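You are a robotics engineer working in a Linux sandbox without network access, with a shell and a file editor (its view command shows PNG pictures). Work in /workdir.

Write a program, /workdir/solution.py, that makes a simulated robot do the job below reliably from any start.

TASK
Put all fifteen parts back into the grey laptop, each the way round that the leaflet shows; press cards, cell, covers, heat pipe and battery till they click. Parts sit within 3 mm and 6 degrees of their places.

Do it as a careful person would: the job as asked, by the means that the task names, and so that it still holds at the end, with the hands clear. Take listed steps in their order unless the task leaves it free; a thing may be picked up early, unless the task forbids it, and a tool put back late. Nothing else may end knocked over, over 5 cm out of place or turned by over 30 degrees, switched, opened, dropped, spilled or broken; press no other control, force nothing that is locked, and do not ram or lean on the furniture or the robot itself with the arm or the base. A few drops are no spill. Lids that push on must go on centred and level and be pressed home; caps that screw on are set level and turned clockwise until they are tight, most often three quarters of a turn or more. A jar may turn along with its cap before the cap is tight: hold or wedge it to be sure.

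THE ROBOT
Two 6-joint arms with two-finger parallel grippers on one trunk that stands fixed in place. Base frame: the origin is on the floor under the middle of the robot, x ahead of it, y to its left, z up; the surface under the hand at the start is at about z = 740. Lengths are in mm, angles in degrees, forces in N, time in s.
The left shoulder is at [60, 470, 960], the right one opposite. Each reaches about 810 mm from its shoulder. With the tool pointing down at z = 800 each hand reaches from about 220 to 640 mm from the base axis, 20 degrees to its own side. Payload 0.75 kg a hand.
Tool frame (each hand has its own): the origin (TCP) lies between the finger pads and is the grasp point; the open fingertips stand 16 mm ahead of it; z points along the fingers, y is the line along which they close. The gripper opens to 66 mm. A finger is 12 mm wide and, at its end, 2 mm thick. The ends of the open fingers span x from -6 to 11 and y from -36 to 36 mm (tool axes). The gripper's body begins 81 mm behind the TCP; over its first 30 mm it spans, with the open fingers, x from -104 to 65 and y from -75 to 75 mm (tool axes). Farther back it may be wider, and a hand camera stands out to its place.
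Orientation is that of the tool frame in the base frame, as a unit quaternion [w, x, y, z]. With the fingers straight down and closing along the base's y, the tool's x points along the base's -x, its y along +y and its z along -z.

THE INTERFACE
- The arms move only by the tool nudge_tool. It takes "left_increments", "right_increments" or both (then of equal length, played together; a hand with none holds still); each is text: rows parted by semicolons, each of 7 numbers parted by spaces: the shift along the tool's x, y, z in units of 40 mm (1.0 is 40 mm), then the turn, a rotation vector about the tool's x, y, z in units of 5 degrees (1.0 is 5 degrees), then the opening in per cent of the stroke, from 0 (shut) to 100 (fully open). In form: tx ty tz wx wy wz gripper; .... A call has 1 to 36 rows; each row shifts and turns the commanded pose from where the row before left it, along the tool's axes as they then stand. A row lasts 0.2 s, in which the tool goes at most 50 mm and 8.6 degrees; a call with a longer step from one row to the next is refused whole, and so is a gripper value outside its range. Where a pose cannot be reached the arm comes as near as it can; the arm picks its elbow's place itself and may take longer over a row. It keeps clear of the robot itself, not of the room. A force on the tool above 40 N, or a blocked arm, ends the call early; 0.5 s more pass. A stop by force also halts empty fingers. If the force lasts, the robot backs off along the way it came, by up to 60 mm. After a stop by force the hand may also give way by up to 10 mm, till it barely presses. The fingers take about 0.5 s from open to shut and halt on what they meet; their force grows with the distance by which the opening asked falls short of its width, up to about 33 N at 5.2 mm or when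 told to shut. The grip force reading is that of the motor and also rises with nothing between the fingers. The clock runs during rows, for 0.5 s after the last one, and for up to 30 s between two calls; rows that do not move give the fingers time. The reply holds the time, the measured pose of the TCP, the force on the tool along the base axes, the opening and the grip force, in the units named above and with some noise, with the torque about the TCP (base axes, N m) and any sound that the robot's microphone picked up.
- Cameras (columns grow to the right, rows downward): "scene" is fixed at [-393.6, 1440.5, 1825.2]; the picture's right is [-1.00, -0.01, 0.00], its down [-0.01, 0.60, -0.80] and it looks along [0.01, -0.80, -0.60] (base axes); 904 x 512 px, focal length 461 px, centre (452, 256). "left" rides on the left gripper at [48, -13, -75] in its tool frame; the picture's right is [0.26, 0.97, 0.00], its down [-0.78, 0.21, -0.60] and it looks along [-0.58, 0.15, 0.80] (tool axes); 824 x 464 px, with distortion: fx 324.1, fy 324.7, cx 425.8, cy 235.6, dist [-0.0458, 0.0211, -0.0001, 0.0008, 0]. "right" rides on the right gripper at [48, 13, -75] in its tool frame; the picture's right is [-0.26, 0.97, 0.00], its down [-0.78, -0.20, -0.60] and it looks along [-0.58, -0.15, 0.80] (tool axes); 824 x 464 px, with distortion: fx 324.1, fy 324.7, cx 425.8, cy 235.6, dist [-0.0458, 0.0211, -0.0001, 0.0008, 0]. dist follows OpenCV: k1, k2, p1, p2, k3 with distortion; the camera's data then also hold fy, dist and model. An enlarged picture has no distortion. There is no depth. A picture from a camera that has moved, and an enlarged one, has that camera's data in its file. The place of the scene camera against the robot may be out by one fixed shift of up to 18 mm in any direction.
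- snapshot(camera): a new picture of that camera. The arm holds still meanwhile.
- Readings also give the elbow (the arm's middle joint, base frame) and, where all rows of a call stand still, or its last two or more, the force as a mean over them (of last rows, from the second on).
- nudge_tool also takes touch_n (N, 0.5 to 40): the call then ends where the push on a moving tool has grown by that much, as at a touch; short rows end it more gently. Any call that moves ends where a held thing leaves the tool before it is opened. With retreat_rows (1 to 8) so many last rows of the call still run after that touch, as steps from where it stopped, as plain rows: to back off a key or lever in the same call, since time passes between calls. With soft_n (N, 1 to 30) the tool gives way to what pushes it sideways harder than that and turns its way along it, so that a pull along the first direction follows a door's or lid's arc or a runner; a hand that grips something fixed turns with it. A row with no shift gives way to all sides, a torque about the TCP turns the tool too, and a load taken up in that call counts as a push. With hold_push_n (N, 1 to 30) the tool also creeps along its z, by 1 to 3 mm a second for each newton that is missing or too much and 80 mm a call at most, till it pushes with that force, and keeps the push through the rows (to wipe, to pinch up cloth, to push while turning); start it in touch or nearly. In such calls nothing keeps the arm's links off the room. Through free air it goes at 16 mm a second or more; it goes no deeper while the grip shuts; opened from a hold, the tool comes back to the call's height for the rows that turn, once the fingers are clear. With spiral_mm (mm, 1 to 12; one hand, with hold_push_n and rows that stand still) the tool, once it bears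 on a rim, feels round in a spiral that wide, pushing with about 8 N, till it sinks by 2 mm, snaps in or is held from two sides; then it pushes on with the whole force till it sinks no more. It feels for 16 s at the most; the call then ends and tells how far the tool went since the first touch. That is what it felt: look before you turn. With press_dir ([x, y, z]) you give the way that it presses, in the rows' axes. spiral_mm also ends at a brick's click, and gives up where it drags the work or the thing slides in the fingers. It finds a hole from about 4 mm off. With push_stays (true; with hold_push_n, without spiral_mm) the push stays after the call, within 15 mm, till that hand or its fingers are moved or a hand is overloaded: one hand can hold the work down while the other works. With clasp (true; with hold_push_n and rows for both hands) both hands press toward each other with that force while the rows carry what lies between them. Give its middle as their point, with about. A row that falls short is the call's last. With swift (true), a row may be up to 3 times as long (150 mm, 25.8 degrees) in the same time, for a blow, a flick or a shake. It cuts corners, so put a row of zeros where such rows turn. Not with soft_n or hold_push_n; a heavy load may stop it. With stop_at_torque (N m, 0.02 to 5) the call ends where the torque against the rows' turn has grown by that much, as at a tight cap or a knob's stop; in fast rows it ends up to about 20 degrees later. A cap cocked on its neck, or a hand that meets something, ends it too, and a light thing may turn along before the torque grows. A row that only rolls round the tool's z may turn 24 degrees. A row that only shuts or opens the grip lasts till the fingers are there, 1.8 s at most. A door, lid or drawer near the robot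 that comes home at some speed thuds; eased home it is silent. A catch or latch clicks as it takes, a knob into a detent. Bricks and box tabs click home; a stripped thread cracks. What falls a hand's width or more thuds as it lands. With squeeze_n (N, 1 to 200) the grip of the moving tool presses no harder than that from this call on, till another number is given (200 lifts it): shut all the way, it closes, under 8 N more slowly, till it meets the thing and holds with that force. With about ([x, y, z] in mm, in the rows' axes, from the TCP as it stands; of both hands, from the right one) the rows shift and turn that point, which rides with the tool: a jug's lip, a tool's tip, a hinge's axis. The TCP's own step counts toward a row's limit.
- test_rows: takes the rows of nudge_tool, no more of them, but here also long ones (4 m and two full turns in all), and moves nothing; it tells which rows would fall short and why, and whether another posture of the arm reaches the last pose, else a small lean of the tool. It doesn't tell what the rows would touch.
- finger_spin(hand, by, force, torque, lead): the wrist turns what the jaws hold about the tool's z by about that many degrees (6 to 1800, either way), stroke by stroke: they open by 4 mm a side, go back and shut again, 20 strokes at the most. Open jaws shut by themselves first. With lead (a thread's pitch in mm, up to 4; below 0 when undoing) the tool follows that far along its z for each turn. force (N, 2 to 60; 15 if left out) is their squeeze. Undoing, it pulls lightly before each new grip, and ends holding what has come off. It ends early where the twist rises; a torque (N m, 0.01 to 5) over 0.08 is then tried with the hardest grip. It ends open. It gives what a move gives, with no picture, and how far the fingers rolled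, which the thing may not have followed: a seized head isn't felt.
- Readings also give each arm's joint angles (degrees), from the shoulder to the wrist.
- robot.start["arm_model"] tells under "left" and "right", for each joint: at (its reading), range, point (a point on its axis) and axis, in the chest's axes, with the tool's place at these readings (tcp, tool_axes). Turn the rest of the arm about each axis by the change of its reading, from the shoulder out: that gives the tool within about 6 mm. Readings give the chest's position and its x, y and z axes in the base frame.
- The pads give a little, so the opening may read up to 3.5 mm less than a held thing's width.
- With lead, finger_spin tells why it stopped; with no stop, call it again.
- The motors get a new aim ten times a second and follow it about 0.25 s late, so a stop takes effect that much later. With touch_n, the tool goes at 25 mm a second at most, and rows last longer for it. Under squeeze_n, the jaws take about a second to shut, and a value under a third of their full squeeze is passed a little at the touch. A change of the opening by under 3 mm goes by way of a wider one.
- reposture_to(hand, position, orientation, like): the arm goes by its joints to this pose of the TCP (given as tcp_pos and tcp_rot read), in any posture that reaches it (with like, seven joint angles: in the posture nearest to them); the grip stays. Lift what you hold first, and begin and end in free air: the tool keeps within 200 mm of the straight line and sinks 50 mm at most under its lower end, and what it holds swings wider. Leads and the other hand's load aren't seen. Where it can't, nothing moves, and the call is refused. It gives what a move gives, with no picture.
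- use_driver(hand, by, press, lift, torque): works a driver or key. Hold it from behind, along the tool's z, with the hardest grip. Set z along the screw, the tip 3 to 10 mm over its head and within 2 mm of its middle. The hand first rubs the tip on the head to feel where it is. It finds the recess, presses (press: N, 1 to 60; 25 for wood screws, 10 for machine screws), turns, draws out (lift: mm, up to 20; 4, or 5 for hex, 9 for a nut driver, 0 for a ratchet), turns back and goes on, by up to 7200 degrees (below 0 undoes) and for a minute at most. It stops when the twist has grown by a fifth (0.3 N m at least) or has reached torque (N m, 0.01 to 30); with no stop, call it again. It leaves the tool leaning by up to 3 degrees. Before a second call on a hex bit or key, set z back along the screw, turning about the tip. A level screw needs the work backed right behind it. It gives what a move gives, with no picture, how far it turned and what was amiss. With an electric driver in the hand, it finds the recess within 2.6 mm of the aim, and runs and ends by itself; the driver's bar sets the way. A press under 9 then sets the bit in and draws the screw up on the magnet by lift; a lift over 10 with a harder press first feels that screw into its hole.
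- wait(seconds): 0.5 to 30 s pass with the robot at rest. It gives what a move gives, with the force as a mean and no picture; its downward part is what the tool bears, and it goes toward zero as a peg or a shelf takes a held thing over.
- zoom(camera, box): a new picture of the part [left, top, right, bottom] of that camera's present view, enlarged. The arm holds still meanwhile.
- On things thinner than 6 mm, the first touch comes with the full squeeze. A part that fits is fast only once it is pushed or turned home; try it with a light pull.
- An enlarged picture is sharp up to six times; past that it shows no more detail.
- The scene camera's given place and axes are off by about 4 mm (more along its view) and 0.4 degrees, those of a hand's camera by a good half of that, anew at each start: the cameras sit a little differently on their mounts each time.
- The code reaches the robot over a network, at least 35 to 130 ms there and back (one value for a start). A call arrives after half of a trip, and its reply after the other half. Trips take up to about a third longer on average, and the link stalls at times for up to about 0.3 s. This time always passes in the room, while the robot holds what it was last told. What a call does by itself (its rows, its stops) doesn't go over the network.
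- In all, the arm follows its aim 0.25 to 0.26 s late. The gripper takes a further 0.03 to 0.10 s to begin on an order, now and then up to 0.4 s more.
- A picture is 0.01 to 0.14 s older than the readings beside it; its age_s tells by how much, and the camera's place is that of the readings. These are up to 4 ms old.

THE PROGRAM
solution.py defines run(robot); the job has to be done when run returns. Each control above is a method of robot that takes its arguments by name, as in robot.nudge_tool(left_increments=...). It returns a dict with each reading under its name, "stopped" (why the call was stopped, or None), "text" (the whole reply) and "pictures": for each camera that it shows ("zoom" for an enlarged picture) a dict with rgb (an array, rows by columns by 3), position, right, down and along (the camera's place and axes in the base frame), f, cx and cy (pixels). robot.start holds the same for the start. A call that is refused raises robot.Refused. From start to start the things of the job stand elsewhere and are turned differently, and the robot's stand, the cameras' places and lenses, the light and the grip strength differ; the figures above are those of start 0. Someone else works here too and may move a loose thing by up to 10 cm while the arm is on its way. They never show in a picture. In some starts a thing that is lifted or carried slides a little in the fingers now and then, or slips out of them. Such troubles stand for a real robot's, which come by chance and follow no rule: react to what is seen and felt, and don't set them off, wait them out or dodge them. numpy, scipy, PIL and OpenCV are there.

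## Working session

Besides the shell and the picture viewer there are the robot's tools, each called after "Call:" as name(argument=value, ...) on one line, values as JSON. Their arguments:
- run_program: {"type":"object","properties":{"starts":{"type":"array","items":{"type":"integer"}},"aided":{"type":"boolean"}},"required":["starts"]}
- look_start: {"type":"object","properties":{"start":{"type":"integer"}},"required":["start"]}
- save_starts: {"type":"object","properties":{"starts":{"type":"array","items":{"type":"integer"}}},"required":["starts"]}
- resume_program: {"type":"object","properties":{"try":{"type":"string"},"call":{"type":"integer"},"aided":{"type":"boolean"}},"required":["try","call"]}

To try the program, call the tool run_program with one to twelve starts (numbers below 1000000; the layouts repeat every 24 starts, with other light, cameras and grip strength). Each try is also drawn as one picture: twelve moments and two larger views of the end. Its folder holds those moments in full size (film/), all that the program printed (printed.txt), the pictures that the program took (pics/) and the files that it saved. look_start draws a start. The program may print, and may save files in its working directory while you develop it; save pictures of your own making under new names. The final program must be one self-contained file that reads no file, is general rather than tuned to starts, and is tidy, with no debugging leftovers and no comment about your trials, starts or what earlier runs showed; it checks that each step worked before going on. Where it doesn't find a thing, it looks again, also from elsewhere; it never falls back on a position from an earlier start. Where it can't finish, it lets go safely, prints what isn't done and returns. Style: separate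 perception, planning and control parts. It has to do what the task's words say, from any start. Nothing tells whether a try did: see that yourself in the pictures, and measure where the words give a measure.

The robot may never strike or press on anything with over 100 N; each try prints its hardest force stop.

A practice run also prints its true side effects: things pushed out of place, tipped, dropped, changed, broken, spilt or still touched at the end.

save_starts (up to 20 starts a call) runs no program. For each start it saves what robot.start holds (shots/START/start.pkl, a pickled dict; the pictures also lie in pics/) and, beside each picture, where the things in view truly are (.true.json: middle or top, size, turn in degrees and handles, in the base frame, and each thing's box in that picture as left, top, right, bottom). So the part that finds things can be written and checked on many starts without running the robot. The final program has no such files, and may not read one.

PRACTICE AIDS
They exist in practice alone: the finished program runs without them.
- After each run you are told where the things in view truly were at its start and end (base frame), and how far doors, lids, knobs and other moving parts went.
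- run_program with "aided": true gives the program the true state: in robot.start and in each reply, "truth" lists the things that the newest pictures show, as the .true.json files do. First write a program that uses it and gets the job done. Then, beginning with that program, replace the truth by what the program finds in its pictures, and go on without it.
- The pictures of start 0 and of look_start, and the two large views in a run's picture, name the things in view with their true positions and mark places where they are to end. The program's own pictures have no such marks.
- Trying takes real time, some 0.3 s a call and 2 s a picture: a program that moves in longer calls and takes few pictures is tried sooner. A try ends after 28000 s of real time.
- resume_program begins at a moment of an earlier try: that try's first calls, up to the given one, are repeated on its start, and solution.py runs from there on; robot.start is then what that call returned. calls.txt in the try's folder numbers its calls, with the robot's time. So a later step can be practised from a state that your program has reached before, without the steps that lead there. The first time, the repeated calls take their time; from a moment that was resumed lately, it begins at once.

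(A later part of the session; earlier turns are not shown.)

```bash
cd /workdir; cat src/70_job.py; cat dev/hook.py dev/mk.sh dev/res.py
```

```text
# ---------------------------------------------------------------- the job

TIP = FINGERTIP.mean(0)
ATTEMPTS, LANDINGS = 7, 5
HOVER, SINK = 4.5, 1.5     # how far above its guides a part is lined up, and how far below its seat it is sent
PRESSES = (6, 12, 17)      # N
SPOTS = [(u, v) for u in (-480, -290, -100, 100, 290, 480) for v in (-140, 130)]    # of a close search, from the laptop


def weighing(height, tilt, yaw):
    """Weights for Arm.creep: what an error in height (per mm) and in tilt and yaw (per degree) counts for."""
    return np.diag([1, 1, height, tilt, tilt, yaw])


def corners_of(model):
    return np.vstack([prism.corners() for prism in model.prisms])


def deviation(model, wanted, found):
    """How far a part is from a pose: sideways and upward (mm), and turned and tilted (degrees)."""
    error = inv(wanted) @ found
    return norm(error[:2, 3]), error[2, 3], abs(wrap(yaw_of(error), model.period)) if model.period else 0.0, tilt_of(error)


def beneath(bay):
    """The bays whose parts this one's covers."""
    return [lower for lower in BAYS[:BAYS.index(bay)] if overlap(Part(lower.model, lower.seat), Part(bay.model, bay.seat))]


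class Job:
    def __init__(self, robot):
        self.link = Link(robot)
        self.arms = {side: Arm(self.link, side) for side in ('right', 'left')}
        self.scene, self.busy = None, self.arms['left']

    # ---- getting about

    def travel(self, arm, end, load=()):
        """Take an arm to a posture, clear of what is known; load: points on what it holds, in the tool's frame."""
        if self.scene is None:
            return arm.go(end)
        fingers = np.vstack(finger_pieces(arm.opening, [FINGERTIP]))
        arm.follow(route(arm.side, arm.joints, end, Relief(self.scene), np.vstack([fingers, *load]), 30.0 if load else 42.0))

    def travel_to(self, arm, tool, load=()):
        near = inverse(arm.side, tool)
        self.travel(arm, nearest_posture(arm.side, tool, arm.joints if near is None else near, TIP), load)

    def back_off(self, arm):
        """Lift the hand off whatever it is at."""
        for _ in range(3):
            try:
                if apply(arm.tool, TIP)[2] < PEDESTAL + 35:
                    arm.reach(shift(z=30) @ arm.tool, TIP, 8, free=not arm.halted)
                return arm.regain()
            except Trouble as trouble:
                print(f'backing off: {trouble}')

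    def park(self, arm):
        outward = -SENSE[arm.side]
        self.travel(arm, viewpoint(arm.side, arm.mount, [400, outward * 520, LAPTOP_LEVEL], 330, -outward * 75))

    def use(self, side):
        """The arm of that side, once the other one is out of its way."""
        if self.busy is not self.arms[side]:
            self.park(self.busy)
        self.busy = self.arms[side]
        return self.busy

    # ---- looking round

    def overlook(self, side, target, distance, heading, load=()):
        """A wide picture of a place, or None if that arm cannot get there."""
        for swerve in (0, 25, -25, 60, -60):
            q = viewpoint(side, self.arms[side].mount, target, distance, heading + swerve)
            if q is not None and (self.scene is None or Relief(self.scene).crowding(forward(side, q), STROKE) == 0):
                self.travel(self.use(side), q, load)
                return self.busy.look(WIDE_FRAME)
        return None

    def survey(self):
        """Find the laptop, calibrate both arms on it, and find the leaflet and the parts."""
        for y in (40, -90, 170):
            view = self.overlook('right', [500, y, LAPTOP_LEVEL], 450, 165)
            first = find_laptop(view, shift(520, y, LAPTOP_LEVEL) @ turn(z=-90))
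            if first.support > 0.6:
                break
        else:
            raise Trouble('the laptop is not in sight')
        scene, marks, sweeps = Scene(first.pose), [view], []
        for side in self.arms:
            outward = -SENSE[side]
            for u, v, distance, swing in ((0, -110, 380, 180), (50, -30, 260, 90), (50, -30, 260, -90), (0, -30, 300, -40)):
                target = apply(scene.level, [-outward * u, v, 0])
                marks.append(self.overlook(side, target, distance, bearing(side, target) + outward * swing))
            for u in (250, 420):
                sweeps.append(self.overlook(side, apply(scene.level, [-outward * u, 0, 0]), 450, -outward * 80))
        marks, sweeps, self.scene = [view for view in marks if view], [view for view in sweeps if view], scene
        self.calibrate(marks, sweeps)
        scene.leaflet = find_leaflet(marks + sweeps, scene.laptop)
        scene.discover(marks, [HEAT_PIPE])
        scene.discover(sweeps, scene.wanted())
        self.seek(scene.wanted(), self.busy.tool[:3, 3])

    def calibrate(self, marks, others):
        for arm in self.arms.values():
            calibrate_mount(arm, [view for view in marks + others if view.arm is arm])
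        sightings = []
        for view in marks:
            view.locate()
            seen = find_laptop(view, self.scene.level, extent=(70, 70), swing=9)
            if seen.support > 0.6:
                sightings.append((view, inv(view.camera) @ seen.pose))
        self.scene.laptop, _ = calibrate_joints(list(self.arms.values()), sightings, self.scene.level)
        for view in marks + others:
            view.locate()

    def seek(self, models, near):
        """Look from closer at one place after another, the nearest first, till no part of these kinds is missing."""
        scene = self.scene
        spots = [np.r_[near[:2], BOARD]] + [apply(scene.level, [u, v, -5]) for u, v in SPOTS]
        for spot in sorted(spots, key=lambda spot: norm(spot[:2] - near[:2])):
            for side in sorted(self.arms, key=lambda side: norm(spot - SHOULDER[side]) - 150 * (self.arms[side] is self.busy)):
                if not set(models) & set(scene.wanted()):
                    return
                if view := self.overlook(side, spot, 320, SENSE[side] * 85):
                    scene.discover([view], scene.wanted())
                    break

    def refind_laptop(self, arm, model, held):
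        """Look for the laptop from above with a part in the hand; tells whether it was found."""
        scene, load = self.scene, [apply(held, corners_of(model))]
        for u in (0, -90, 90):
            target = apply(scene.level, [u, -20, 0])
            if view := self.overlook(arm.side, target, 380, bearing(arm.side, target) - SENSE[arm.side] * 90, load):
                covers = scene.covers() + [(model, view.tool @ held)]
                seen = find_laptop(view, scene.level, scene.laptop_prisms(), (130, 130), 30, covers)
                if seen.support > TRUSTED:
                    scene.laptop = seen.pose
                    return True
        return False

    def measure(self, arm, model, guess, doubt):
        """The pose of a part that lies below the hand."""
        return trusted(model, sight(arm.look(), model, guess, doubt))

    def check_hold(self, arm, model, held):
        """Measure the part in the hand and the laptop below it in one picture; returns how the part is held."""
        view = arm.look()
        found = trusted(model, sight_held(view, model, held))
        self.scene.track_laptop(view, [(model, found)])
        return inv(view.tool) @ found

    def inspect(self, arm, model, lying):
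        """Where a part that should lie so in the laptop truly lies, in the laptop's frame."""
        view = arm.look()
        found = trusted(model, sight(view, model, self.scene.laptop @ lying, 2.5))
        self.scene.track_laptop(view, [(model, found)])
        return inv(self.scene.laptop) @ found

    # ---- handling a part

    def approach(self, errand, pick):
        """Bring the open hand over the part and see how it lies; None if that calls for a new plan."""
        arm, part = self.use(pick.side), errand.part
        arm.opening = errand.widest_jaws(pick)
        self.travel_to(arm, shift(z=40) @ errand.start @ turn(z=pick.spin) @ pick.grasp.part_tool)
        lying = identify(arm.look(), part.model, part.pose)
        if lying is None:
            raise Trouble(f'the {part.model.name} is no longer where it was')
        aside, _, turned, _ = deviation(part.model, part.pose, lying)
        part.pose = self.scene.settled(lying)
        return lying if aside < 14 and turned < 10 else None

    def grip(self, arm, model, lying, pick):
        """Come down round the part, take it and lift it; returns its pose in the tool's frame."""
        hold, part_tool = pick.grasp.hold, turn(z=pick.spin) @ pick.grasp.part_tool
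        above = shift(z=model.size[2] - hold.height + 5)
        arm.reach(above @ lying @ part_tool, TIP)
        lying = self.measure(arm, model, lying, 2.5)
        arm.creep(above @ lying @ part_tool, TIP, weighing(0.25, 0.4, 0.3), 1.5)
        arm.reach(shift(z=0.7) @ lying @ part_tool, TIP, 5)
        lying = self.measure(arm, model, lying, 1.5)
        arm.creep(lying @ part_tool, TIP, weighing(2, 0.4, 0.3), 2.0, 3)
        miss = inv(arm.tool) @ lying @ part_tool
        held = shift(miss[0, 3], 0, miss[2, 3]) @ turn(y=rotvec(miss)[1]) @ inv(pick.grasp.part_tool)
        arm.set_opening(0, 4)
        if not hold.width - 4 < arm.gap < hold.width + 4:
            raise Trouble(f'the fingers missed the {model.name}')
        arm.reach(shift(z=22) @ arm.tool, TIP, 8)
        view = arm.look()
        seen = sight_held(view, model, held)
        return inv(view.tool) @ seen.pose if backing(model, seen) > TRUSTED else held

    def land(self, arm, model, held, standing, entry):
        """Set the held part down at a pose in the laptop's frame; it is to be centred from entry mm above that."""
        scene, lever = self.scene, math.radians(min(model.radius, 80))

        def hovering():
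            tool = scene.laptop @ shift(z=entry) @ standing @ inv(held)
            return raised(arm.side, nearest_posture(arm.side, tool, arm.joints, held[:3, 3]), HOVER)

        arm.go(hovering(), 12)
        held = self.check_hold(arm, model, held)
        for attempt in range(LANDINGS):
            if attempt:
                arm.rise(entry + HOVER + SINK)
            weights = weighing(1, 0.35 * lever, lever)
            down = weights @ jacobian(arm.side, arm.joints, held[:3, 3])[:, 1]
            weights = (np.eye(6) - 0.8 * np.outer(down, down) / (down @ down)) @ weights
            arm.creep(forward(arm.side, hovering()), held[:3, 3], weights, 0.6, 8)
            arm.rise(-(inv(scene.laptop @ standing) @ arm.tool @ held)[2, 3] - SINK, free=False)
            if self.link.latched:
                return
            held = self.check_hold(arm, model, held)
            error = inv(scene.laptop @ standing) @ arm.tool @ held
            if np.abs(error[:2, 3]).max() + lever * deviation(model, np.eye(4), error)[2] < 1.6 + 0.3 * attempt:
                return

    def let_go(self, arm, width):
        arm.set_opening(width + 5)
        arm.reach(shift(z=25) @ arm.tool, TIP, 8)

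    def carry(self, errand, arm, held, width):
        """Bring the held part over its bay or a stopover; returns which, and how the part is held by then."""
        model = errand.model
        for _ in range(3):
            put = errand.best_put(arm.side, inv(held), width)
            if put.lying is None:
                raise Trouble(f'the {model.name} cannot be set down as it is held')
            self.travel_to(arm, shift(z=28) @ self.scene.laptop @ put.standing @ inv(held), [apply(held, corners_of(model))])
            before, held = held, self.check_hold(arm, model, held)
            if norm(pose_error(before, held, np.zeros(3))) < 4:
                break
        return put, held

    def deliver(self, errand, arm, held, width):
        """Set the held part down in its bay or at a stopover and let go of it; returns which."""
        model, bay = errand.model, errand.bay
        for left in (2, 1, 0):
            try:
                put, held = self.carry(errand, arm, held, width)
                self.link.latched = False
                entry = max(post.high for post in bay.guides) - bay.seat[2, 3] - 0.8 if put.final else 2
                self.land(arm, model, held, put.standing, entry)
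                self.let_go(arm, width)
                return put
            except Trouble as trouble:
                if not arm.holds(width):
                    raise
                print(f'{model.name}: {trouble}')
                self.back_off(arm)
                if left and self.refind_laptop(arm, model, held):
                    errand = Errand(self.scene, errand.part, bay)
        self.travel_to(arm, shift(z=25) @ errand.start @ inv(held), [apply(held, corners_of(model))])
        arm.reach(errand.start @ inv(held), TIP, 5, free=False)
        self.let_go(arm, width)
        raise Trouble(f'the {model.name} had to be put back')

    def press(self, errand, lying):
        """Press on the middle of a part with shut fingertips, harder and harder till it clicks."""
        scene = self.scene
        top = max(prism.high for prism in errand.model.prisms
                  if cv2.pointPolygonTest(prism.outline.astype(np.float32), (0, 0), True) > -4)
        side, tool = errand.best_press(apply(scene.level @ lying, [0, 0, top]), self.busy)
        arm, tool = self.use(side), scene.laptop @ inv(scene.level) @ tool
        arm.opening = 0
        self.travel_to(arm, shift(z=25) @ tool)
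        over = raised(side, nearest_posture(side, tool, arm.joints, TIP), 6)
        arm.go(over, 10)
        arm.creep(forward(side, over), TIP, weighing(0.5, 0.1, 0.1), 1.5)
        try:
            arm.rise(tool[2, 3] - arm.tool[2, 3] - 2, free=False)
            for force in PRESSES:
                if not self.link.latched:
                    arm.lean(force, TIP)
            arm.lean(0, TIP, 0)
        except Trouble as trouble:
            print(f'pressing the {errand.model.name}: {trouble}')
        self.back_off(arm)
        arm.set_opening(STROKE)

    # ---- one bay after another

    def fetch(self, part, bay, tried):
        """Move a part one stage toward its bay, and seat it if it gets there."""
        scene, model, errand = self.scene, part.model, Errand(self.scene, part, bay)
        pick = errand.best_pick(tried)
        if pick.side is None:
            raise Trouble(f'the {model.name} is out of reach')
        lying = self.approach(errand, pick)
        if lying is None:
            return
        tried.append(pick)
        held = self.grip(self.busy, model, lying, pick)
        scene.loose.remove(part)
        put = self.deliver(errand, self.busy, held, pick.grasp.hold.width)
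        lying = self.inspect(self.busy, model, put.lying)
        for _ in range(2):
            aside, _, turned, _ = deviation(model, bay.seat, lying)
            if bay.clicks and not self.link.latched and aside < 3 and turned < 6:
                self.press(errand, lying)
                lying = self.inspect(self.busy, model, put.lying)
        aside, high, turned, tilt = deviation(model, bay.seat, lying)
        if (self.link.latched if bay.clicks else high < 2.2 and tilt < 3) and aside < 2.4 and turned < 4.5:
            scene.seated[bay] = shift(*lying[:2, 3], bay.seat[2, 3]) @ turn(z=yaw_of(lying))
        else:
            part.pose = scene.level @ lying
            scene.loose.append(part)

    def refit(self, bay):
        """Try to fill a bay."""
        scene, tried, near = self.scene, [], self.scene.laptop[:3, 3]
        for _ in range(ATTEMPTS):
            if bay in scene.seated:
                return
            self.seek([bay.model], near)
            parts = [part for part in scene.loose if part.model is bay.model]
            if not parts:
                return print(f'no {bay.model.name} is in sight')
            part = max(parts, key=lambda part: 1e3 * scene.in_laptop(part.pose[:3, 3])
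                       + np.sign(bay.seat[0, 3]) * apply(inv(scene.laptop), part.pose[:3, 3])[0])
            try:
                self.fetch(part, bay, tried)
            except Trouble as trouble:
                print(f'{bay.model.name}: {trouble}')
                near = part.pose[:3, 3] if part in scene.loose else apply(self.busy.tool, TIP)
                scene.loose = [other for other in scene.loose if other is not part]
                self.free_hand(self.busy)

    def free_hand(self, arm):
        if arm.opening == 0:
            arm.set_opening(arm.gap + 8)
        self.back_off(arm)
        arm.opening = STROKE

    def refit_all(self):
        """Fill the bays in their order, none before those beneath it; what is left gets a second turn."""
        for bay in BAYS * 2:
            if all(lower in self.scene.seated for lower in beneath(bay)):
                self.refit(bay)


def run(robot):
    job = Job(robot)
    try:
        job.survey()
        job.refit_all()
    except Trouble as trouble:
        print(f'giving up: {trouble}')
    try:
        job.free_hand(job.busy)
        job.park(job.busy)
    except Trouble as trouble:
        print(f'withdrawing: {trouble}')
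    left = [bay.model.name for bay in BAYS if job.scene is None or bay not in job.scene.seated]
    print('not fitted: ' + ', '.join(left) if left else 'all fifteen parts are fitted')

# ---- development only
import pickle, time, traceback, base64, zlib, sys, builtins
np.set_printoptions(suppress=True, precision=2, linewidth=200)
LOG, SEEN, MOVES, NOW, CALLS, STATES, TAG, JOB = [], [], [], [0.0], [0], [], [''], []
NOTES, REPLY = open('notes.txt', 'w'), [None]
def note(*a): builtins.print(f'{NOW[0]:6.1f} #{CALLS[0]}', *a, flush=True, file=NOTES)
def print(*a): note('!!', *a); builtins.print(f'{NOW[0]:.0f}', str(a[0])[:110])
def wrapped(owner, name):
    def deco(f):
        old = owner[name] if isinstance(owner, dict) else getattr(owner, name)
        new = lambda *a, **k: f(old, *a, **k)
        owner.__setitem__(name, new) if isinstance(owner, dict) else setattr(owner, name, new)
    return deco
G = globals()
@wrapped(Arm, 'look')
def _(old, self, *a):
    v = old(self, *a); v.number = len(LOG); s = JOB[0].scene
    LOG.append(dict(side=self.side, jpg=cv2.imencode('.jpg', v.image.astype('u1'), [1, 96])[1], lens=v.lens, joints=v.joints, gap=v.gap, offsets=self.offsets.copy(), mount=self.mount.copy(), given=self.given_mount, t=NOW[0], tag=TAG[0], by=sys._getframe(2).f_code.co_name + '/' + sys._getframe(3).f_code.co_name, call=CALLS[0],
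                    seated=s and {BAYS.index(b): T for b, T in s.seated.items()}, loose=s and [(p.model.name, p.pose) for p in s.loose], laptop=s and s.laptop))
    return v
@wrapped(Arm, 'send')
def _(old, self, aims, rest=0):
    before = self.aim.copy(), self.read.copy()
    try: old(self, aims, rest)
    finally:
        r = REPLY[0] or self.link.robot.start
        MOVES.append(dict(side=self.side, before=before, aim=self.aim.copy(), read=self.read.copy(), n=len(aims), t=r['time_s'], sag=self.sag.copy(), force=r[self.side + '_ft_force'], torque=r[self.side + '_ft_torque'], gap=self.gap, opening=self.opening, call=CALLS[0], by=sys._getframe(2).f_code.co_name))
@wrapped(Link, 'call')
def _(old, self, control, **k):
    CALLS[0] += 1; r = old(self, control, **k); NOW[0] = r.get('time_s', NOW[0])
    if control != 'zoom': REPLY[0] = r
    if r.get('heard') or r.get('stopped'): note('    heard', r.get('heard'), 'stopped', r.get('stopped'), control)
    return r
def seen(kind, view, model, guess, s):
    SEEN.append((view.number, model.name, s.pose, guess, s.support))
    note('    ' + kind, view.number, f'{s.support:.2f} {s.length:.0f}', s.pose[:3, 3] - guess[:3, 3], rotvec(inv(guess) @ s.pose), 'at', s.pose[:3, 3].round(1), f'tilt {tilt_of(s.pose):.1f}'); return s
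@wrapped(G, 'sight')
def _(old, view, model, guess, doubt): return seen('sight', view, model, guess, old(view, model, guess, doubt))
@wrapped(G, 'sight_held')
def _(old, view, model, held): return seen('inhand', view, model, view.tool @ held, old(view, model, held))
LAST = [None]
@wrapped(G, 'fit')
def _(old, *a): LAST[0] = old(*a); return LAST[0]
@wrapped(Scene, 'track_laptop')
def _(old, self, view, *a):
    b = self.laptop
    try: old(self, view, *a)
    finally:
        s = LAST[0]; SEEN.append((view.number, 'laptop', s.pose, b, s.support))
        note('    laptop', view.number, f'{s.support:.2f} {s.length:.0f}', s.pose[:3, 3] - b[:3, 3], rotvec(inv(self.level) @ s.pose), f'z {s.pose[2, 3]:.1f}')
@wrapped(Scene, 'discover')
def _(old, self, views, models):
    before = list(self.loose); r = old(self, views, models)
    note('  discover', [v.number for v in views], len(models), [(p.model.name, *p.pose[:2, 3].round().astype(int).tolist(), round(yaw_of(p.pose))) for p in self.loose if p not in before], 'missing', [m.name for m in self.wanted()]); return r
@wrapped(G, 'calibrate_joints')
def _(old, arms, *a):
    r = old(arms, *a); note('calibrated', r[0][:3, 3], r[1], [arm.offsets for arm in arms]); return r
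@wrapped(Arm, 'creep')
def _(old, self, goal, point, *a):
    c, e = CALLS[0], pose_error(self.tool, goal, point); r = old(self, goal, point, *a)
    note('    creep', CALLS[0] - c, e.round(1), '->', pose_error(self.tool, goal, point).round(1), f'{r:.1f}'); return r
@wrapped(Errand, 'best_pick')
def _(old, self, tried):
    p = old(self, tried)
    if p.side: note('PICK', self.model.name, self.part.pose[:3, 3].round(), p.side, f'cost {p.cost:.1f} pitch {np.degrees(np.arcsin(p.grasp.part_tool[2, 0])):.0f} spin {p.spin} width {p.grasp.hold.width} at', apply(p.grasp.part_tool, TIP).round(0))
    return p
@wrapped(Job, 'grip')
def _(old, self, arm, model, lying, pick):
    r = old(self, arm, model, lying, pick); note(f'  held gap {arm.gap}', 'tip in part', apply(inv(r), FINGERTIP).round(1).tolist(), 'turn', rotvec(r @ pick.grasp.part_tool).round(1)); return r
LAND = [None, None]
@wrapped(Job, 'land')
def _(old, self, arm, model, held, standing, entry):
    note('  land at', standing[:3, 3], round(tilt_of(standing))); LAND[:] = standing, held
    try: old(self, arm, model, held, standing, entry)
    finally: LAND[0] = None
    e = inv(self.scene.laptop @ standing) @ arm.tool @ LAND[1]; note('  landed', e[:3, 3], rotvec(e), 'latched' * self.link.latched)
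@wrapped(Job, 'check_hold')
def _(old, self, arm, model, held):
    r = LAND[1] = old(self, arm, model, held)
    if LAND[0] is not None: e = inv(self.scene.laptop @ LAND[0]) @ arm.tool @ r; note('    off', e[:3, 3], rotvec(e))
    return r
@wrapped(Arm, 'lean')
def _(old, self, force, point, *a):
    old(self, force, point, *a); note('    lean', force, apply(inv(JOB[0].scene.laptop) @ self.tool, point), REPLY[0][self.side + '_ft_force'])
@wrapped(Job, 'inspect')
def _(old, self, arm, model, lying):
    r = old(self, arm, model, lying); note('  LIES', model.name, (inv(lying) @ r)[:3, 3], rotvec(inv(lying) @ r), 'latched' * self.link.latched); return r
@wrapped(Job, 'refit')
def _(old, self, bay):
    if bay in self.scene.seated: return
    STATES.append(state(self)); TAG[0] = BAYS.index(bay); note('== bay', TAG[0], bay.model.name, 'state', len(STATES) - 1); old(self, bay)
    note('== done' if bay in self.scene.seated else '== FAILED', TAG[0])
@wrapped(Job, '__init__')
def _(old, self, robot): JOB[:] = [self]; old(self, robot)
def dump(**extra): pickle.dump(dict(views=LOG, seen=SEEN, moves=MOVES, states=STATES, **extra), open('log.pkl', 'wb'))
def state(job):
    s = job.scene
    return dict(calls=CALLS[0], bay=len(STATES), arms={k: {n: v for n, v in a.__dict__.items() if n != 'link'} for k, a in job.arms.items()},
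                busy=job.busy and job.busy.side, laptop=s.laptop, leaflet=s.leaflet, loose=[(p.model.name, p.pose) for p in s.loose], seated={BAYS.index(b): T for b, T in s.seated.items()})
def restore(robot, st):
    job = Job.__new__(Job); job.arms = {}; job.link = Link(robot); CALLS[0] = st['calls']; models = {b.model.name: b.model for b in BAYS}; JOB[:] = [job]
    for k, d in st['arms'].items():
        a = job.arms[k] = Arm.__new__(Arm); a.link = job.link; a.__dict__.update(d)
    job.busy = job.arms.get(st['busy']); s = job.scene = Scene(st['laptop']); s.leaflet = st['leaflet']
    s.loose = [Part(models[n], T) for n, T in st['loose']]; s.seated = {BAYS[k]: T for k, T in st['seated'].items()}
    return job
_run = run
def run(robot):
    t = time.process_time()
    try: _run(robot)
    except Exception: traceback.print_exc(file=sys.stdout)
    note('cpu', round(time.process_time() - t), 'views', len(LOG)); dump()
#!/bin/bash
cd /workdir; cat src/*.py > solution.py; if [ -n "$1" ]; then cat dev/hook.py "$@" >> solution.py; fi; python -c "import ast;ast.parse(open('solution.py').read())" && wc -l solution.py
"usage: res.py run state_index script  -> solution.py with the embedded state STATE"
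import pickle, sys, base64, zlib, subprocess
L = pickle.load(open(f'/workdir/runs/{sys.argv[1]}/log.pkl', 'rb')); st = L['states'][int(sys.argv[2])]
open('/tmp/_state.py', 'w').write(f"STATE = pickle.loads(zlib.decompress(base64.b64decode('{base64.b64encode(zlib.compress(pickle.dumps(st))).decode()}')))\n")
subprocess.run(['/workdir/dev/mk.sh', '/tmp/_state.py', sys.argv[3]]); print('call', st['calls'])
```

```bash
cd /workdir; sed -n '/class Relief/,/def route/p' src_014/50_plan.py; cat /tmp/pl.py; cat dev/why.py; cat dev/lib.py; cat dev/ed.py; ls runs | tail -30
```

```text
class Relief:
    """The heights of everything that the hands could meet, on a millimetre grid."""
    CORNER, CELLS = np.array([0, -850]), np.array([1100, 1700])

    def __init__(self, scene, without=None):
        self.heights = np.full(self.CELLS[::-1], TABLE - 10, np.float32)
        fixtures = scene.laptop_prisms() + LAPTOP_RIM + NEIGHBOURS + [post for bay in BAYS for post in bay.guides]
        shapes = [apply(scene.level, prism.corners()) for prism in fixtures]
        shapes += [apply(part.pose, prism.corners()) for part in scene.loose if part is not without
                   for prism in part.model.prisms]
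        shapes += [apply(scene.leaflet, block(-LEAFLET_HALF - 6, LEAFLET_HALF + 6, share * LEAFLET_LEAN - 6, 200,
                                              0, (share + 0.03) * LEAFLET_RISE, WHITE).corners())
                   for share in np.arange(0, 1, 0.03)]
        for corners in sorted(shapes, key=lambda corners: corners[:, 2].max()):
            paint(self.heights, corners[:, :2] - self.CORNER, float(corners[:, 2].max()))
        self.near = cv2.dilate(self.heights, np.ones((3, 3)))
        self.around = np.maximum(cv2.dilate(self.heights, np.ones((17, 17))), PEDESTAL)
        self.around[:, :int(PLATFORM_FRONT + 4 - self.CORNER[0])] = PLATFORM_TOP
        for x, y, z in SHOULDER.values():
            paint(self.around, disc(x, y, BASE_RADIUS, 0, 0, GREY).outline - self.CORNER, z + 100)

    def under(self, heights, points):
        columns, rows = np.clip(np.round(points[:, :2]).astype(int) - self.CORNER, 0, self.CELLS - 1).T
        return heights[rows, columns]

    def room(self, heights, points):
        return float((points[:, 2] - self.under(heights, points)).min())

    def crowding(self, tool, opening):
        """What it costs to bring the hand to a pose; infinite where it would hit something."""
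        fingers = self.room(self.near, apply(tool, np.vstack(finger_pieces(opening, [FINGER_SKIN]))))
        body = self.room(self.around, apply(tool, GRIPPER))
        if fingers < -2.5 or body < 3:
            return math.inf
        return max(0, 0.8 - fingers) + 6 * max(0, -1 - fingers) + max(0, 9 - body) / 3


def route(side, start, end, relief, load, step):
exec(open('/workdir/dev/lib.py').read())
laps=pickle.load(open('dev/laps.pkl','rb'))
LEAF={0:(30,178),16:(81,229),4:(-90,232),18:(-15,187),2:(-95,215),13:(-45,220)}
def pitch_of(g): return np.degrees(np.arcsin(g.part_tool[2,0]))
for s in map(int,sys.argv[1:]):
    L=shift(round((laps[s][0,3]-497)/50)*50+497,round((laps[s][1,3]-30)/50)*50+30,750)@turn(z=-90)
    sc=Scene(L); sc.leaflet=L@shift(*LEAF.get(s,(40,235)),-10); sc.loose=[Part(m,T) for m,T,t in true_parts(s)]; line=[]; t0=time.time()
    for b in BAYS:
        ps=[p for p in sc.loose if p.model is b.model]
        if not ps: line.append(b.model.name[:4]+' ?'); continue
        side=np.sign(-b.seat[0,3]); p=max(ps,key=lambda p:side*p.pose[1,3]); nm=b.model.name.split()[-1][:4] if 'heat' in b.model.name else b.model.name[:4]; w=nm+' '
        for leg in range(3):
            E=Errand(sc,p,b); k=E.best_pick([])
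            if k.side is None: w=w.upper()+'XX'; break
            put=E.best_put(k.side,k.grasp.part_tool,k.grasp.hold.width)
            w+=f'{k.side[0]}{pitch_of(k.grasp):.0f}'+(f'w{k.grasp.hold.width}' if k.grasp.hold is not p.model.holds[0] else '')+(f's{k.spin}' if k.spin and p.model.period else '')+(f'/T{tilt_of(put.standing):.0f}' if tilt_of(put.standing)>1 else '')
            if put.final: break
            w+='>%.0f,%.0f,%.0f>'%(*put.lying[:2,3],yaw_of(put.lying)); p.pose=L@put.lying
        line.append(w); sc.loose.remove(p); sc.seated[b]=b.seat
    print(s,L[:2,3].astype(int),' | '.join(w for w in line if len(w)>8),'%.0fs'%(time.time()-t0),flush=True)
"why.py run bay [occurrence]: why picks are infeasible in the logged state"
exec(open('/workdir/dev/data.py').read())
def scene_of(st):
    s = Scene(st['laptop']); s.leaflet = st['leaflet']; s.loose = [Part(M[n], T) for n, T in st['loose']]; s.seated = {BAYS[k]: T for k, T in st['seated'].items()}; return s
def pitch_of(g): return np.degrees(np.arcsin(g.part_tool[2, 0]))
def explain(sc, part, bay):
    E = Errand(sc, part, bay); print(part.model.name, part.pose[:3, 3].round(), round(yaw_of(part.pose)), 'laptop', sc.level[:2, 3].round(), 'leaflet', (inv(sc.level) @ sc.leaflet)[:2, 3].round())
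    rows = []
    for side, g in itertools.product(SHOULDER, grasps_of(part.model)):
        for skew in skews_for(part.model, g.hold):
            tool = E.start @ turn(z=skew) @ g.part_tool
            if strain(side, tool) < math.inf:
                f = E.relief.room(E.relief.near, apply(tool, np.vstack(finger_pieces(jaws_for(g.hold, skew), [FINGER_SKIN])))); b = E.relief.room(E.relief.around, apply(tool, GRIPPER))
                ok = E.relief.crowding(tool, jaws_for(g.hold, skew)) < math.inf
                put = E.best_put(side, g.part_tool, g.hold.width) if ok else None
                rows.append((-min(b - 3, f + 2.5), f'  {side} w{g.hold.width} heading {yaw_of(tool @ turn(x=180)):.0f} pitch {pitch_of(g):.0f} skew {skew} fingers {f:.1f} body {b:.1f}' + (f' put {put.cost:.1f} {put.final}' if put else '')))
    print(len(rows), 'reachable'); print('\n'.join(r[1] for r in sorted(rows)[:8]))
if __name__ == '__main__':
    for run, b in zip(sys.argv[1::2], sys.argv[2::2]):
        L = pickle.load(open(f'/workdir/runs/{run}/log.pkl', 'rb')); bay = BAYS[int(b)]
        l = [l for l in L['views'] if l['tag'] == int(b) and any(n == bay.model.name for n, T in l['loose'])]
        st = [s for s in L['states'] if int(b) not in s['seated'] and (len(s['seated']) >= int(b) - 1 or s is L['states'][-1])][0]; sc = scene_of(st); print('==', run)
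        for p in sc.loose:
            if p.model is bay.model: explain(sc, p, bay)
import glob, pickle, sys, json, time
import os
for _f in sorted(glob.glob(os.environ.get('SRC', '/workdir/src') + '/*.py')): exec(compile(open(_f).read(), _f, 'exec'))
np.set_printoptions(suppress=True, precision=2, linewidth=220)
exec(open('/workdir/dev/truth.py').read())
def save(f, im): cv2.imwrite(f, np.ascontiguousarray(np.clip(im, 0, 255).astype('u1')[..., ::-1]))
def _m(p, R): return pose(p, Rotation.from_matrix(np.array(R).T).as_matrix())
CAM = {'left': _m([47.6, -13, -75], [[0.257, 0.966, 0], [-0.775, 0.206, -0.598], [-0.578, 0.153, 0.802]]), 'right': _m([47.6, 12.6, -74.8], [[-0.257, 0.966, 0], [-0.775, -0.206, -0.598], [-0.578, -0.153, 0.802]])}
class FakeArm:
    def __init__(s, side, offsets=None, mount=None): s.side = side; s.offsets = np.zeros(6) if offsets is None else np.array(offsets); s.mount = CAM[side] if mount is None else mount
def draw(view, items, scale=1, gain=1):
    "items: (prisms, pose[, covers])"
    im = cv2.resize(np.clip(view.image * gain, 0, 255).astype('u1'), None, fx=scale, fy=scale, interpolation=cv2.INTER_CUBIC)
    for it in items:
        e = expected_edges(view, *it)
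        if len(e.points) == 0: continue
        off, found = measure_edges(view.image, e, 3.0); found = ((abs(off) < 1.7) * found).max(1) > 0.5
        for p, f in zip((e.pixels + 0.5) * scale - 0.5, found): cv2.circle(im, tuple((p * 16).astype(int)), 12, (0, 255, 0) if f else (255, 0, 255), -1, cv2.LINE_AA, 4)
    return im
def montage(f, ims, cols, scale=1):
    ims = [cv2.resize(np.clip(i, 0, 255).astype('u1'), None, fx=scale, fy=scale, interpolation=cv2.INTER_AREA) for i in ims]
    h = max(i.shape[0] for i in ims); w = max(i.shape[1] for i in ims)
    M = np.zeros(((len(ims) + cols - 1) // cols * h, cols * w, 3), np.uint8)
    for k, im in enumerate(ims): M[k // cols * h:k // cols * h + im.shape[0], k % cols * w:k % cols * w + im.shape[1]] = im
    save(f, M)
def text(im, s, y=16): cv2.putText(im, s, (3, y), 0, 0.55, (255, 255, 0), 2); return im
def make_view(l, k=0):
    a = FakeArm(l['side'], l['offsets'], l['mount']); a.given_mount = l['given']; K = l['lens']
    v = View(dict(rgb=cv2.imdecode(l['jpg'], 1), f=K[0, 0], cx=K[0, 2] + .5, cy=K[1, 2] + .5), a, l['joints'], l['gap']); v.tag = l['tag']; v.t = l['t']; v.number = k
    return v
class Lazy:
    def __init__(s, logs): s.logs = logs
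    def __len__(s): return len(s.logs)
    def __getitem__(s, k): return make_view(s.logs[k], k)
def load(run, as_logged=True):
    L = pickle.load(open(f'/workdir/runs/{run}/log.pkl', 'rb'))
    return Lazy(L['views']), None, L
def calib(views, arms):
    for a in arms.values(): calibrate_mount(a, [v for v in views if v.arm is a and v.tag in ('sweep', 'first', 'calib')])
    for v in views: v.locate()
    S = []
    for v in views:
        if v.tag in ('first', 'calib'):
            C = candidates(v, LAPTOP, shift(520, 50, 750) @ turn(z=-90), (200, 200), 25, 3)
            s = max((fit(v, LAPTOP.prisms, c, (20, 20, 20, 5, 5, 5), 10) for c in C), key=lambda s: s.support)
            S.append((v, inv(v.camera) @ s.pose)); v.support = s.support; lap = s.pose
    lap, miss = calibrate_joints(list(arms.values()), S, shift(*lap[:2, 3], 750) @ turn(z=yaw_of(lap)))
    for v in views: v.locate()
    return lap, miss, S
NAMES = {'laptop touchpad': TOUCHPAD, 'laptop speaker': SPEAKER, 'cooling fan': FAN, 'green memory module': MEMORY, 'black drive card': DRIVE, 'white wireless card': WIRELESS, 'clock cell': CELL, 'red port board': PORT_BOARD, 'copper heat pipe': HEAT_PIPE, 'blue heat spreader': SPREADER, 'perforated shield': SHIELD, 'slim battery': BATTERY}
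def true_parts(s):
    return [(NAMES[t['name']], shift(t['centre'][0], t['centre'][1], t['centre'][2] - t['size'][2] / 2) @ turn(z=t['yaw']) @ shift(y=-7 if 'pipe' in t['name'] else 0), t) for t in truth(s % 24) if t['name'] in NAMES]
def sub(path, old, new, count=1):
    path = '/workdir/' + path
    s = open(path).read(); assert old in s, (path, old[:70]); open(path, 'w').write(s.replace(old, new, count))
def between(path, start, end, new):
    path = '/workdir/' + path
    s = open(path).read(); a = s.index(start); b = s.index(end, a) if end else len(s); open(path, 'w').write(s[:a] + new + s[b:])
004_start0
005_start0
006_start0
007_start0
008_start0
009_start0
009_start13
009_start2
009_start4
010_start11
010_start20
011_start11
012_start11
013_start0
013_start1
013_start11
013_start20
014_start13
014_start14
014_start16
014_start18
014_start2
014_start22
014_start23
014_start3
014_start4
014_start5
014_start6
014_start8
015_start16
```

```bash
cd /workdir; cat /tmp/sp.py /tmp/nb.py /tmp/b.py dev/show.py dev/disc.py; ls shots | head -40; ls dev
```

```text
exec(open('/workdir/dev/data.py').read())
laps=pickle.load(open('dev/laps.pkl','rb'))
def start_view(s, side='right'):
    d=pickle.load(open(f'/workdir/shots/{s}/start.pkl','rb')); p=d['pictures'][side]
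    K=lens_matrix(p); im=cv2.undistort(np.array(p['rgb']),K,np.array(p['dist']))
    tool=pose(d[side+'_tcp_pos'],Rotation.from_quat(d[side+'_tcp_rot'],scalar_first=True).as_matrix()); q=inverse(side,tool)
    a=FakeArm(side,None,inv(forward(side,q))@camera_pose(p)); v=View(dict(p,rgb=im),a,q,66)
    return v
def start_laptop(v,s): return find_laptop(v,shift(*laps[s][:2,3],750)@turn(z=-90),extent=(80,80),swing=10)
if __name__=='__main__':
    ims=[]
    for s in (23,13,7,17,18,3,0,1):
        v=start_view(s); f=start_laptop(v,s); print(s,f.support,f.pose[:3,3])
        r=rectified(v,f.pose@shift(330,280,0),(200,130),-11.3,2.0); r=np.clip(r,0,255).astype('u1').copy()
        for x in range(150,531,50): cv2.line(r,((x-130)*2,0),((x-130)*2,520),(255,255,0),1); cv2.putText(r,str(x),((x-130)*2,510),0,0.5,(255,255,0))
        for y in range(200,401,50): cv2.line(r,(0,(410-y)*2),(800,(410-y)*2),(255,255,0),1); cv2.putText(r,str(y),(0,(410-y)*2),0,0.5,(255,255,0))
        ims.append(text(r,str(s)))
    montage('/tmp/a.png',ims,3,0.7)
exec(open('/workdir/dev/why.py').read().split("if __name__")[0])
ims=[]
for run in sys.argv[1:]:
    views,_,L=load(run); st=L['states'][0]; sc=scene_of(st)
    print(run,'laptop',sc.level[:2,3].round(),round(yaw_of(sc.level),1),'leaflet',(inv(sc.level)@sc.leaflet)[:2,3].round())
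    for k in (0,1,2,3,4,7,8,9,10):
        l=L['views'][k]; a=st['arms'][l['side']]; l=dict(l,offsets=a['offsets'],mount=a['mount']); v=make_view(l,k)
        im=v.image.astype('u1').copy()
        def box(T,p,c):
            px=v.pixels(T,p.corners()); n=len(p.outline)
            for q in (px[:n],px[n:]): cv2.polylines(im,[q.astype(np.int32)],True,c,1)
            for i in range(n): cv2.line(im,tuple(px[i].astype(int)),tuple(px[i+n].astype(int)),c,1)
        for p in NEIGHBOURS: box(sc.level,p,(255,0,255))
        px=v.pixels(sc.leaflet,np.array([[-LEAFLET_HALF,0,0],[LEAFLET_HALF,0,0],[LEAFLET_HALF,LEAFLET_LEAN/2,LEAFLET_RISE/2],[-LEAFLET_HALF,LEAFLET_LEAN/2,LEAFLET_RISE/2]]))
        cv2.polylines(im,[px.astype(np.int32)],True,(255,255,0),1)
        ims.append(text(im,run))
montage('/tmp/a.png',ims,3,0.66)
exec(open('/workdir/dev/why.py').read().split("if __name__")[0])
run='014_start22'; views,_,L=load(run); st=L['states'][0]; sc=scene_of(st)
T=shift(230,296,744)@turn(z=-96); ims=[]
for k,l in enumerate(L['views']):
    if 'overlook' not in l['by']: continue
    a=st['arms'][l['side']]; v=make_view(dict(l,offsets=a['offsets'],mount=a['mount']),k)
    px=v.pixels(T,np.zeros((1,3)))[0]
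    if not (0<px[0]<824 and 0<px[1]<464): continue
    eye, ahead = v.camera[:3, 3], v.camera[:3, :3] @ np.linalg.inv(v.lens) @ [412, 230, 1]
    middle = eye + ahead * (BOARD - eye[2]) / ahead[2]
    plane = shift(*middle[:2], BOARD + 2) @ turn(z=np.degrees(np.arctan2(v.camera[1, 0], v.camera[0, 0])))
    reach = norm(middle - eye) / v.lens[0, 0] * np.array([412, 260])
    F=search(v,BATTERY,plane,reach,4); s=identify(v,BATTERY,T); s2=fit(v,BATTERY.prisms,T,(7,7,4,5,5,5),18)
    print(k,[(round(m,2),round(s.support,2),int(s.length),*s.pose[:2,3].round().tolist(),round(yaw_of(s.pose))) for m,s in F],'direct',round(s2.support,2),s2.pose[:3,3],tilt_of(s2.pose),colour_error(v,BATTERY.prisms,s2.pose))
    ims.append(text(draw(v,[(BATTERY.prisms,s2.pose)]),str(k)))
    if len(ims)==6: break
montage('/tmp/a.png',ims,2)
exec(open('/workdir/dev/lib.py').read())
"show.py [-cX0,Y0,X1,Y1] [-zZOOM] [-p] run views... [run views...]"
M = {b.model.name: b.model for b in BAYS}
args = sys.argv[1:]; ims = []; crop = None; plain = '-p' in args; z = 1
for a in args:
    if a.startswith('-c'): crop = [int(x) for x in a[2:].split(',')]
    elif a.startswith('-z'): z = float(a[2:])
for a in args:
    if a.startswith('-'): pass
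    elif 'start' in a: views, arms, L = load(a, True); run = a
    else:
        k = int(a); v = views[k]; items = []; cov = []
        for s in L['seen']:
            if s[0] == k and s[1] != 'laptop': items = [(M[s[1]].prisms, s[2])]; cov = [(M[s[1]], s[2])]
        for s in L['seen']:
            if s[0] == k and s[1] == 'laptop':
                sc = Scene(s[2]); sc.seated = {BAYS[i]: T for i, T in L['views'][k]['seated'].items()}; items.append((sc.laptop_prisms(), s[2], cov))
        im = draw(v, [] if plain else items, z, 1.2)
        if crop: im = im[int(crop[1]*z):int(crop[3]*z), int(crop[0]*z):int(crop[2]*z)].copy()
        ims.append(text(im, f"{run[4:]} {k} {L['views'][k]['by']}"))
montage('/tmp/a.png', ims, max(1, 1700 // ims[0].shape[1]))
"disc.py run...: search merits on survey views against the truth"
exec(open('/workdir/dev/data.py').read())
from multiprocessing import Pool
cv2.setNumThreads(1)
def survey_views(run):
    L = pickle.load(open(f'/workdir/runs/{run}/log.pkl', 'rb')); st = L['states'][0]; out = []
    for k, l in enumerate(L['views']):
        if l['tag'] == '':
            a = st['arms'][l['side']]; out.append(make_view({**l, 'offsets': a['offsets'], 'mount': a['mount']}, k))
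    return out, st
def work(run):
    views, st = survey_views(run); T = true_parts(int(run.split('start')[1])); lines = [run]; t = time.time()
    for model in dict.fromkeys(b.model for b in BAYS):
        row = []
        for v in [v for v in views if (v.number in (5, 6, 11, 12)) != (model is HEAT_PIPE) and v.number < 13]:
            for value, s in search_view(v, model, 2 + 2 * sum(b.model is model for b in BAYS)):
                true = [p for p in T if p[0] is model and norm(p[1][:2, 3] - s.pose[:2, 3]) < 14]
                ok = true and (not model.period or abs(wrap(yaw_of(s.pose) - yaw_of(true[0][1]), model.period)) < 10)
                if s.length > 0.9 * sum(model.size[:2]) and (value > 0.45 or true): row.append((-value, f"{v.number}:{value:.2f}{'' if ok else '?' if true else 'X'}"))
        lines.append(f'  {model.name:14} ' + ' '.join(r[1] for r in sorted(row)))
    return '\n'.join(lines) + f'\n  {time.time() - t:.0f} s'
def search_view(view, model, count):
    eye, ahead = view.camera[:3, 3], view.camera[:3, :3] @ np.linalg.inv(view.lens) @ [412, 230, 1]
    middle = eye + ahead * (BOARD - eye[2]) / ahead[2]
    plane = shift(*middle[:2], BOARD + 2) @ turn(z=np.degrees(np.arctan2(view.camera[1, 0], view.camera[0, 0])))
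    return search(view, model, plane, norm(middle - eye) / view.lens[0, 0] * np.array([412, 260]), count)
if __name__ == '__main__':
    with Pool(2) as p: print('\n'.join(p.map(work, sys.argv[1:])))
0
1
10
11
12
13
14
15
16
17
18
19
2
20
21
22
23
3
4
5
6
7
8
9
T006.pkl
T008.pkl
ba.py
ba0.pkl
ba1.pkl
ba2.pkl
base.py
bench.py
core0.py
data.py
disc.py
e1.py
e2.py
e3.py
e4.py
e5.py
ed.py
fitguide.py
fitlap.py
gold.py
guides.py
hook.py
kin.py
lands.py
lapfit.pkl
laps.pkl
lapshow.py
lib.py
lint.py
lm.py
map.pkl
mk.sh
mkmap.py
mont.py
ortho_scene.py
partortho.py
partortho2.py
refine.py
refit_parts.py
res.py
show.py
truth.py
vis.py
why.py
worst.py
x1.py
x2.py
x3.py
```

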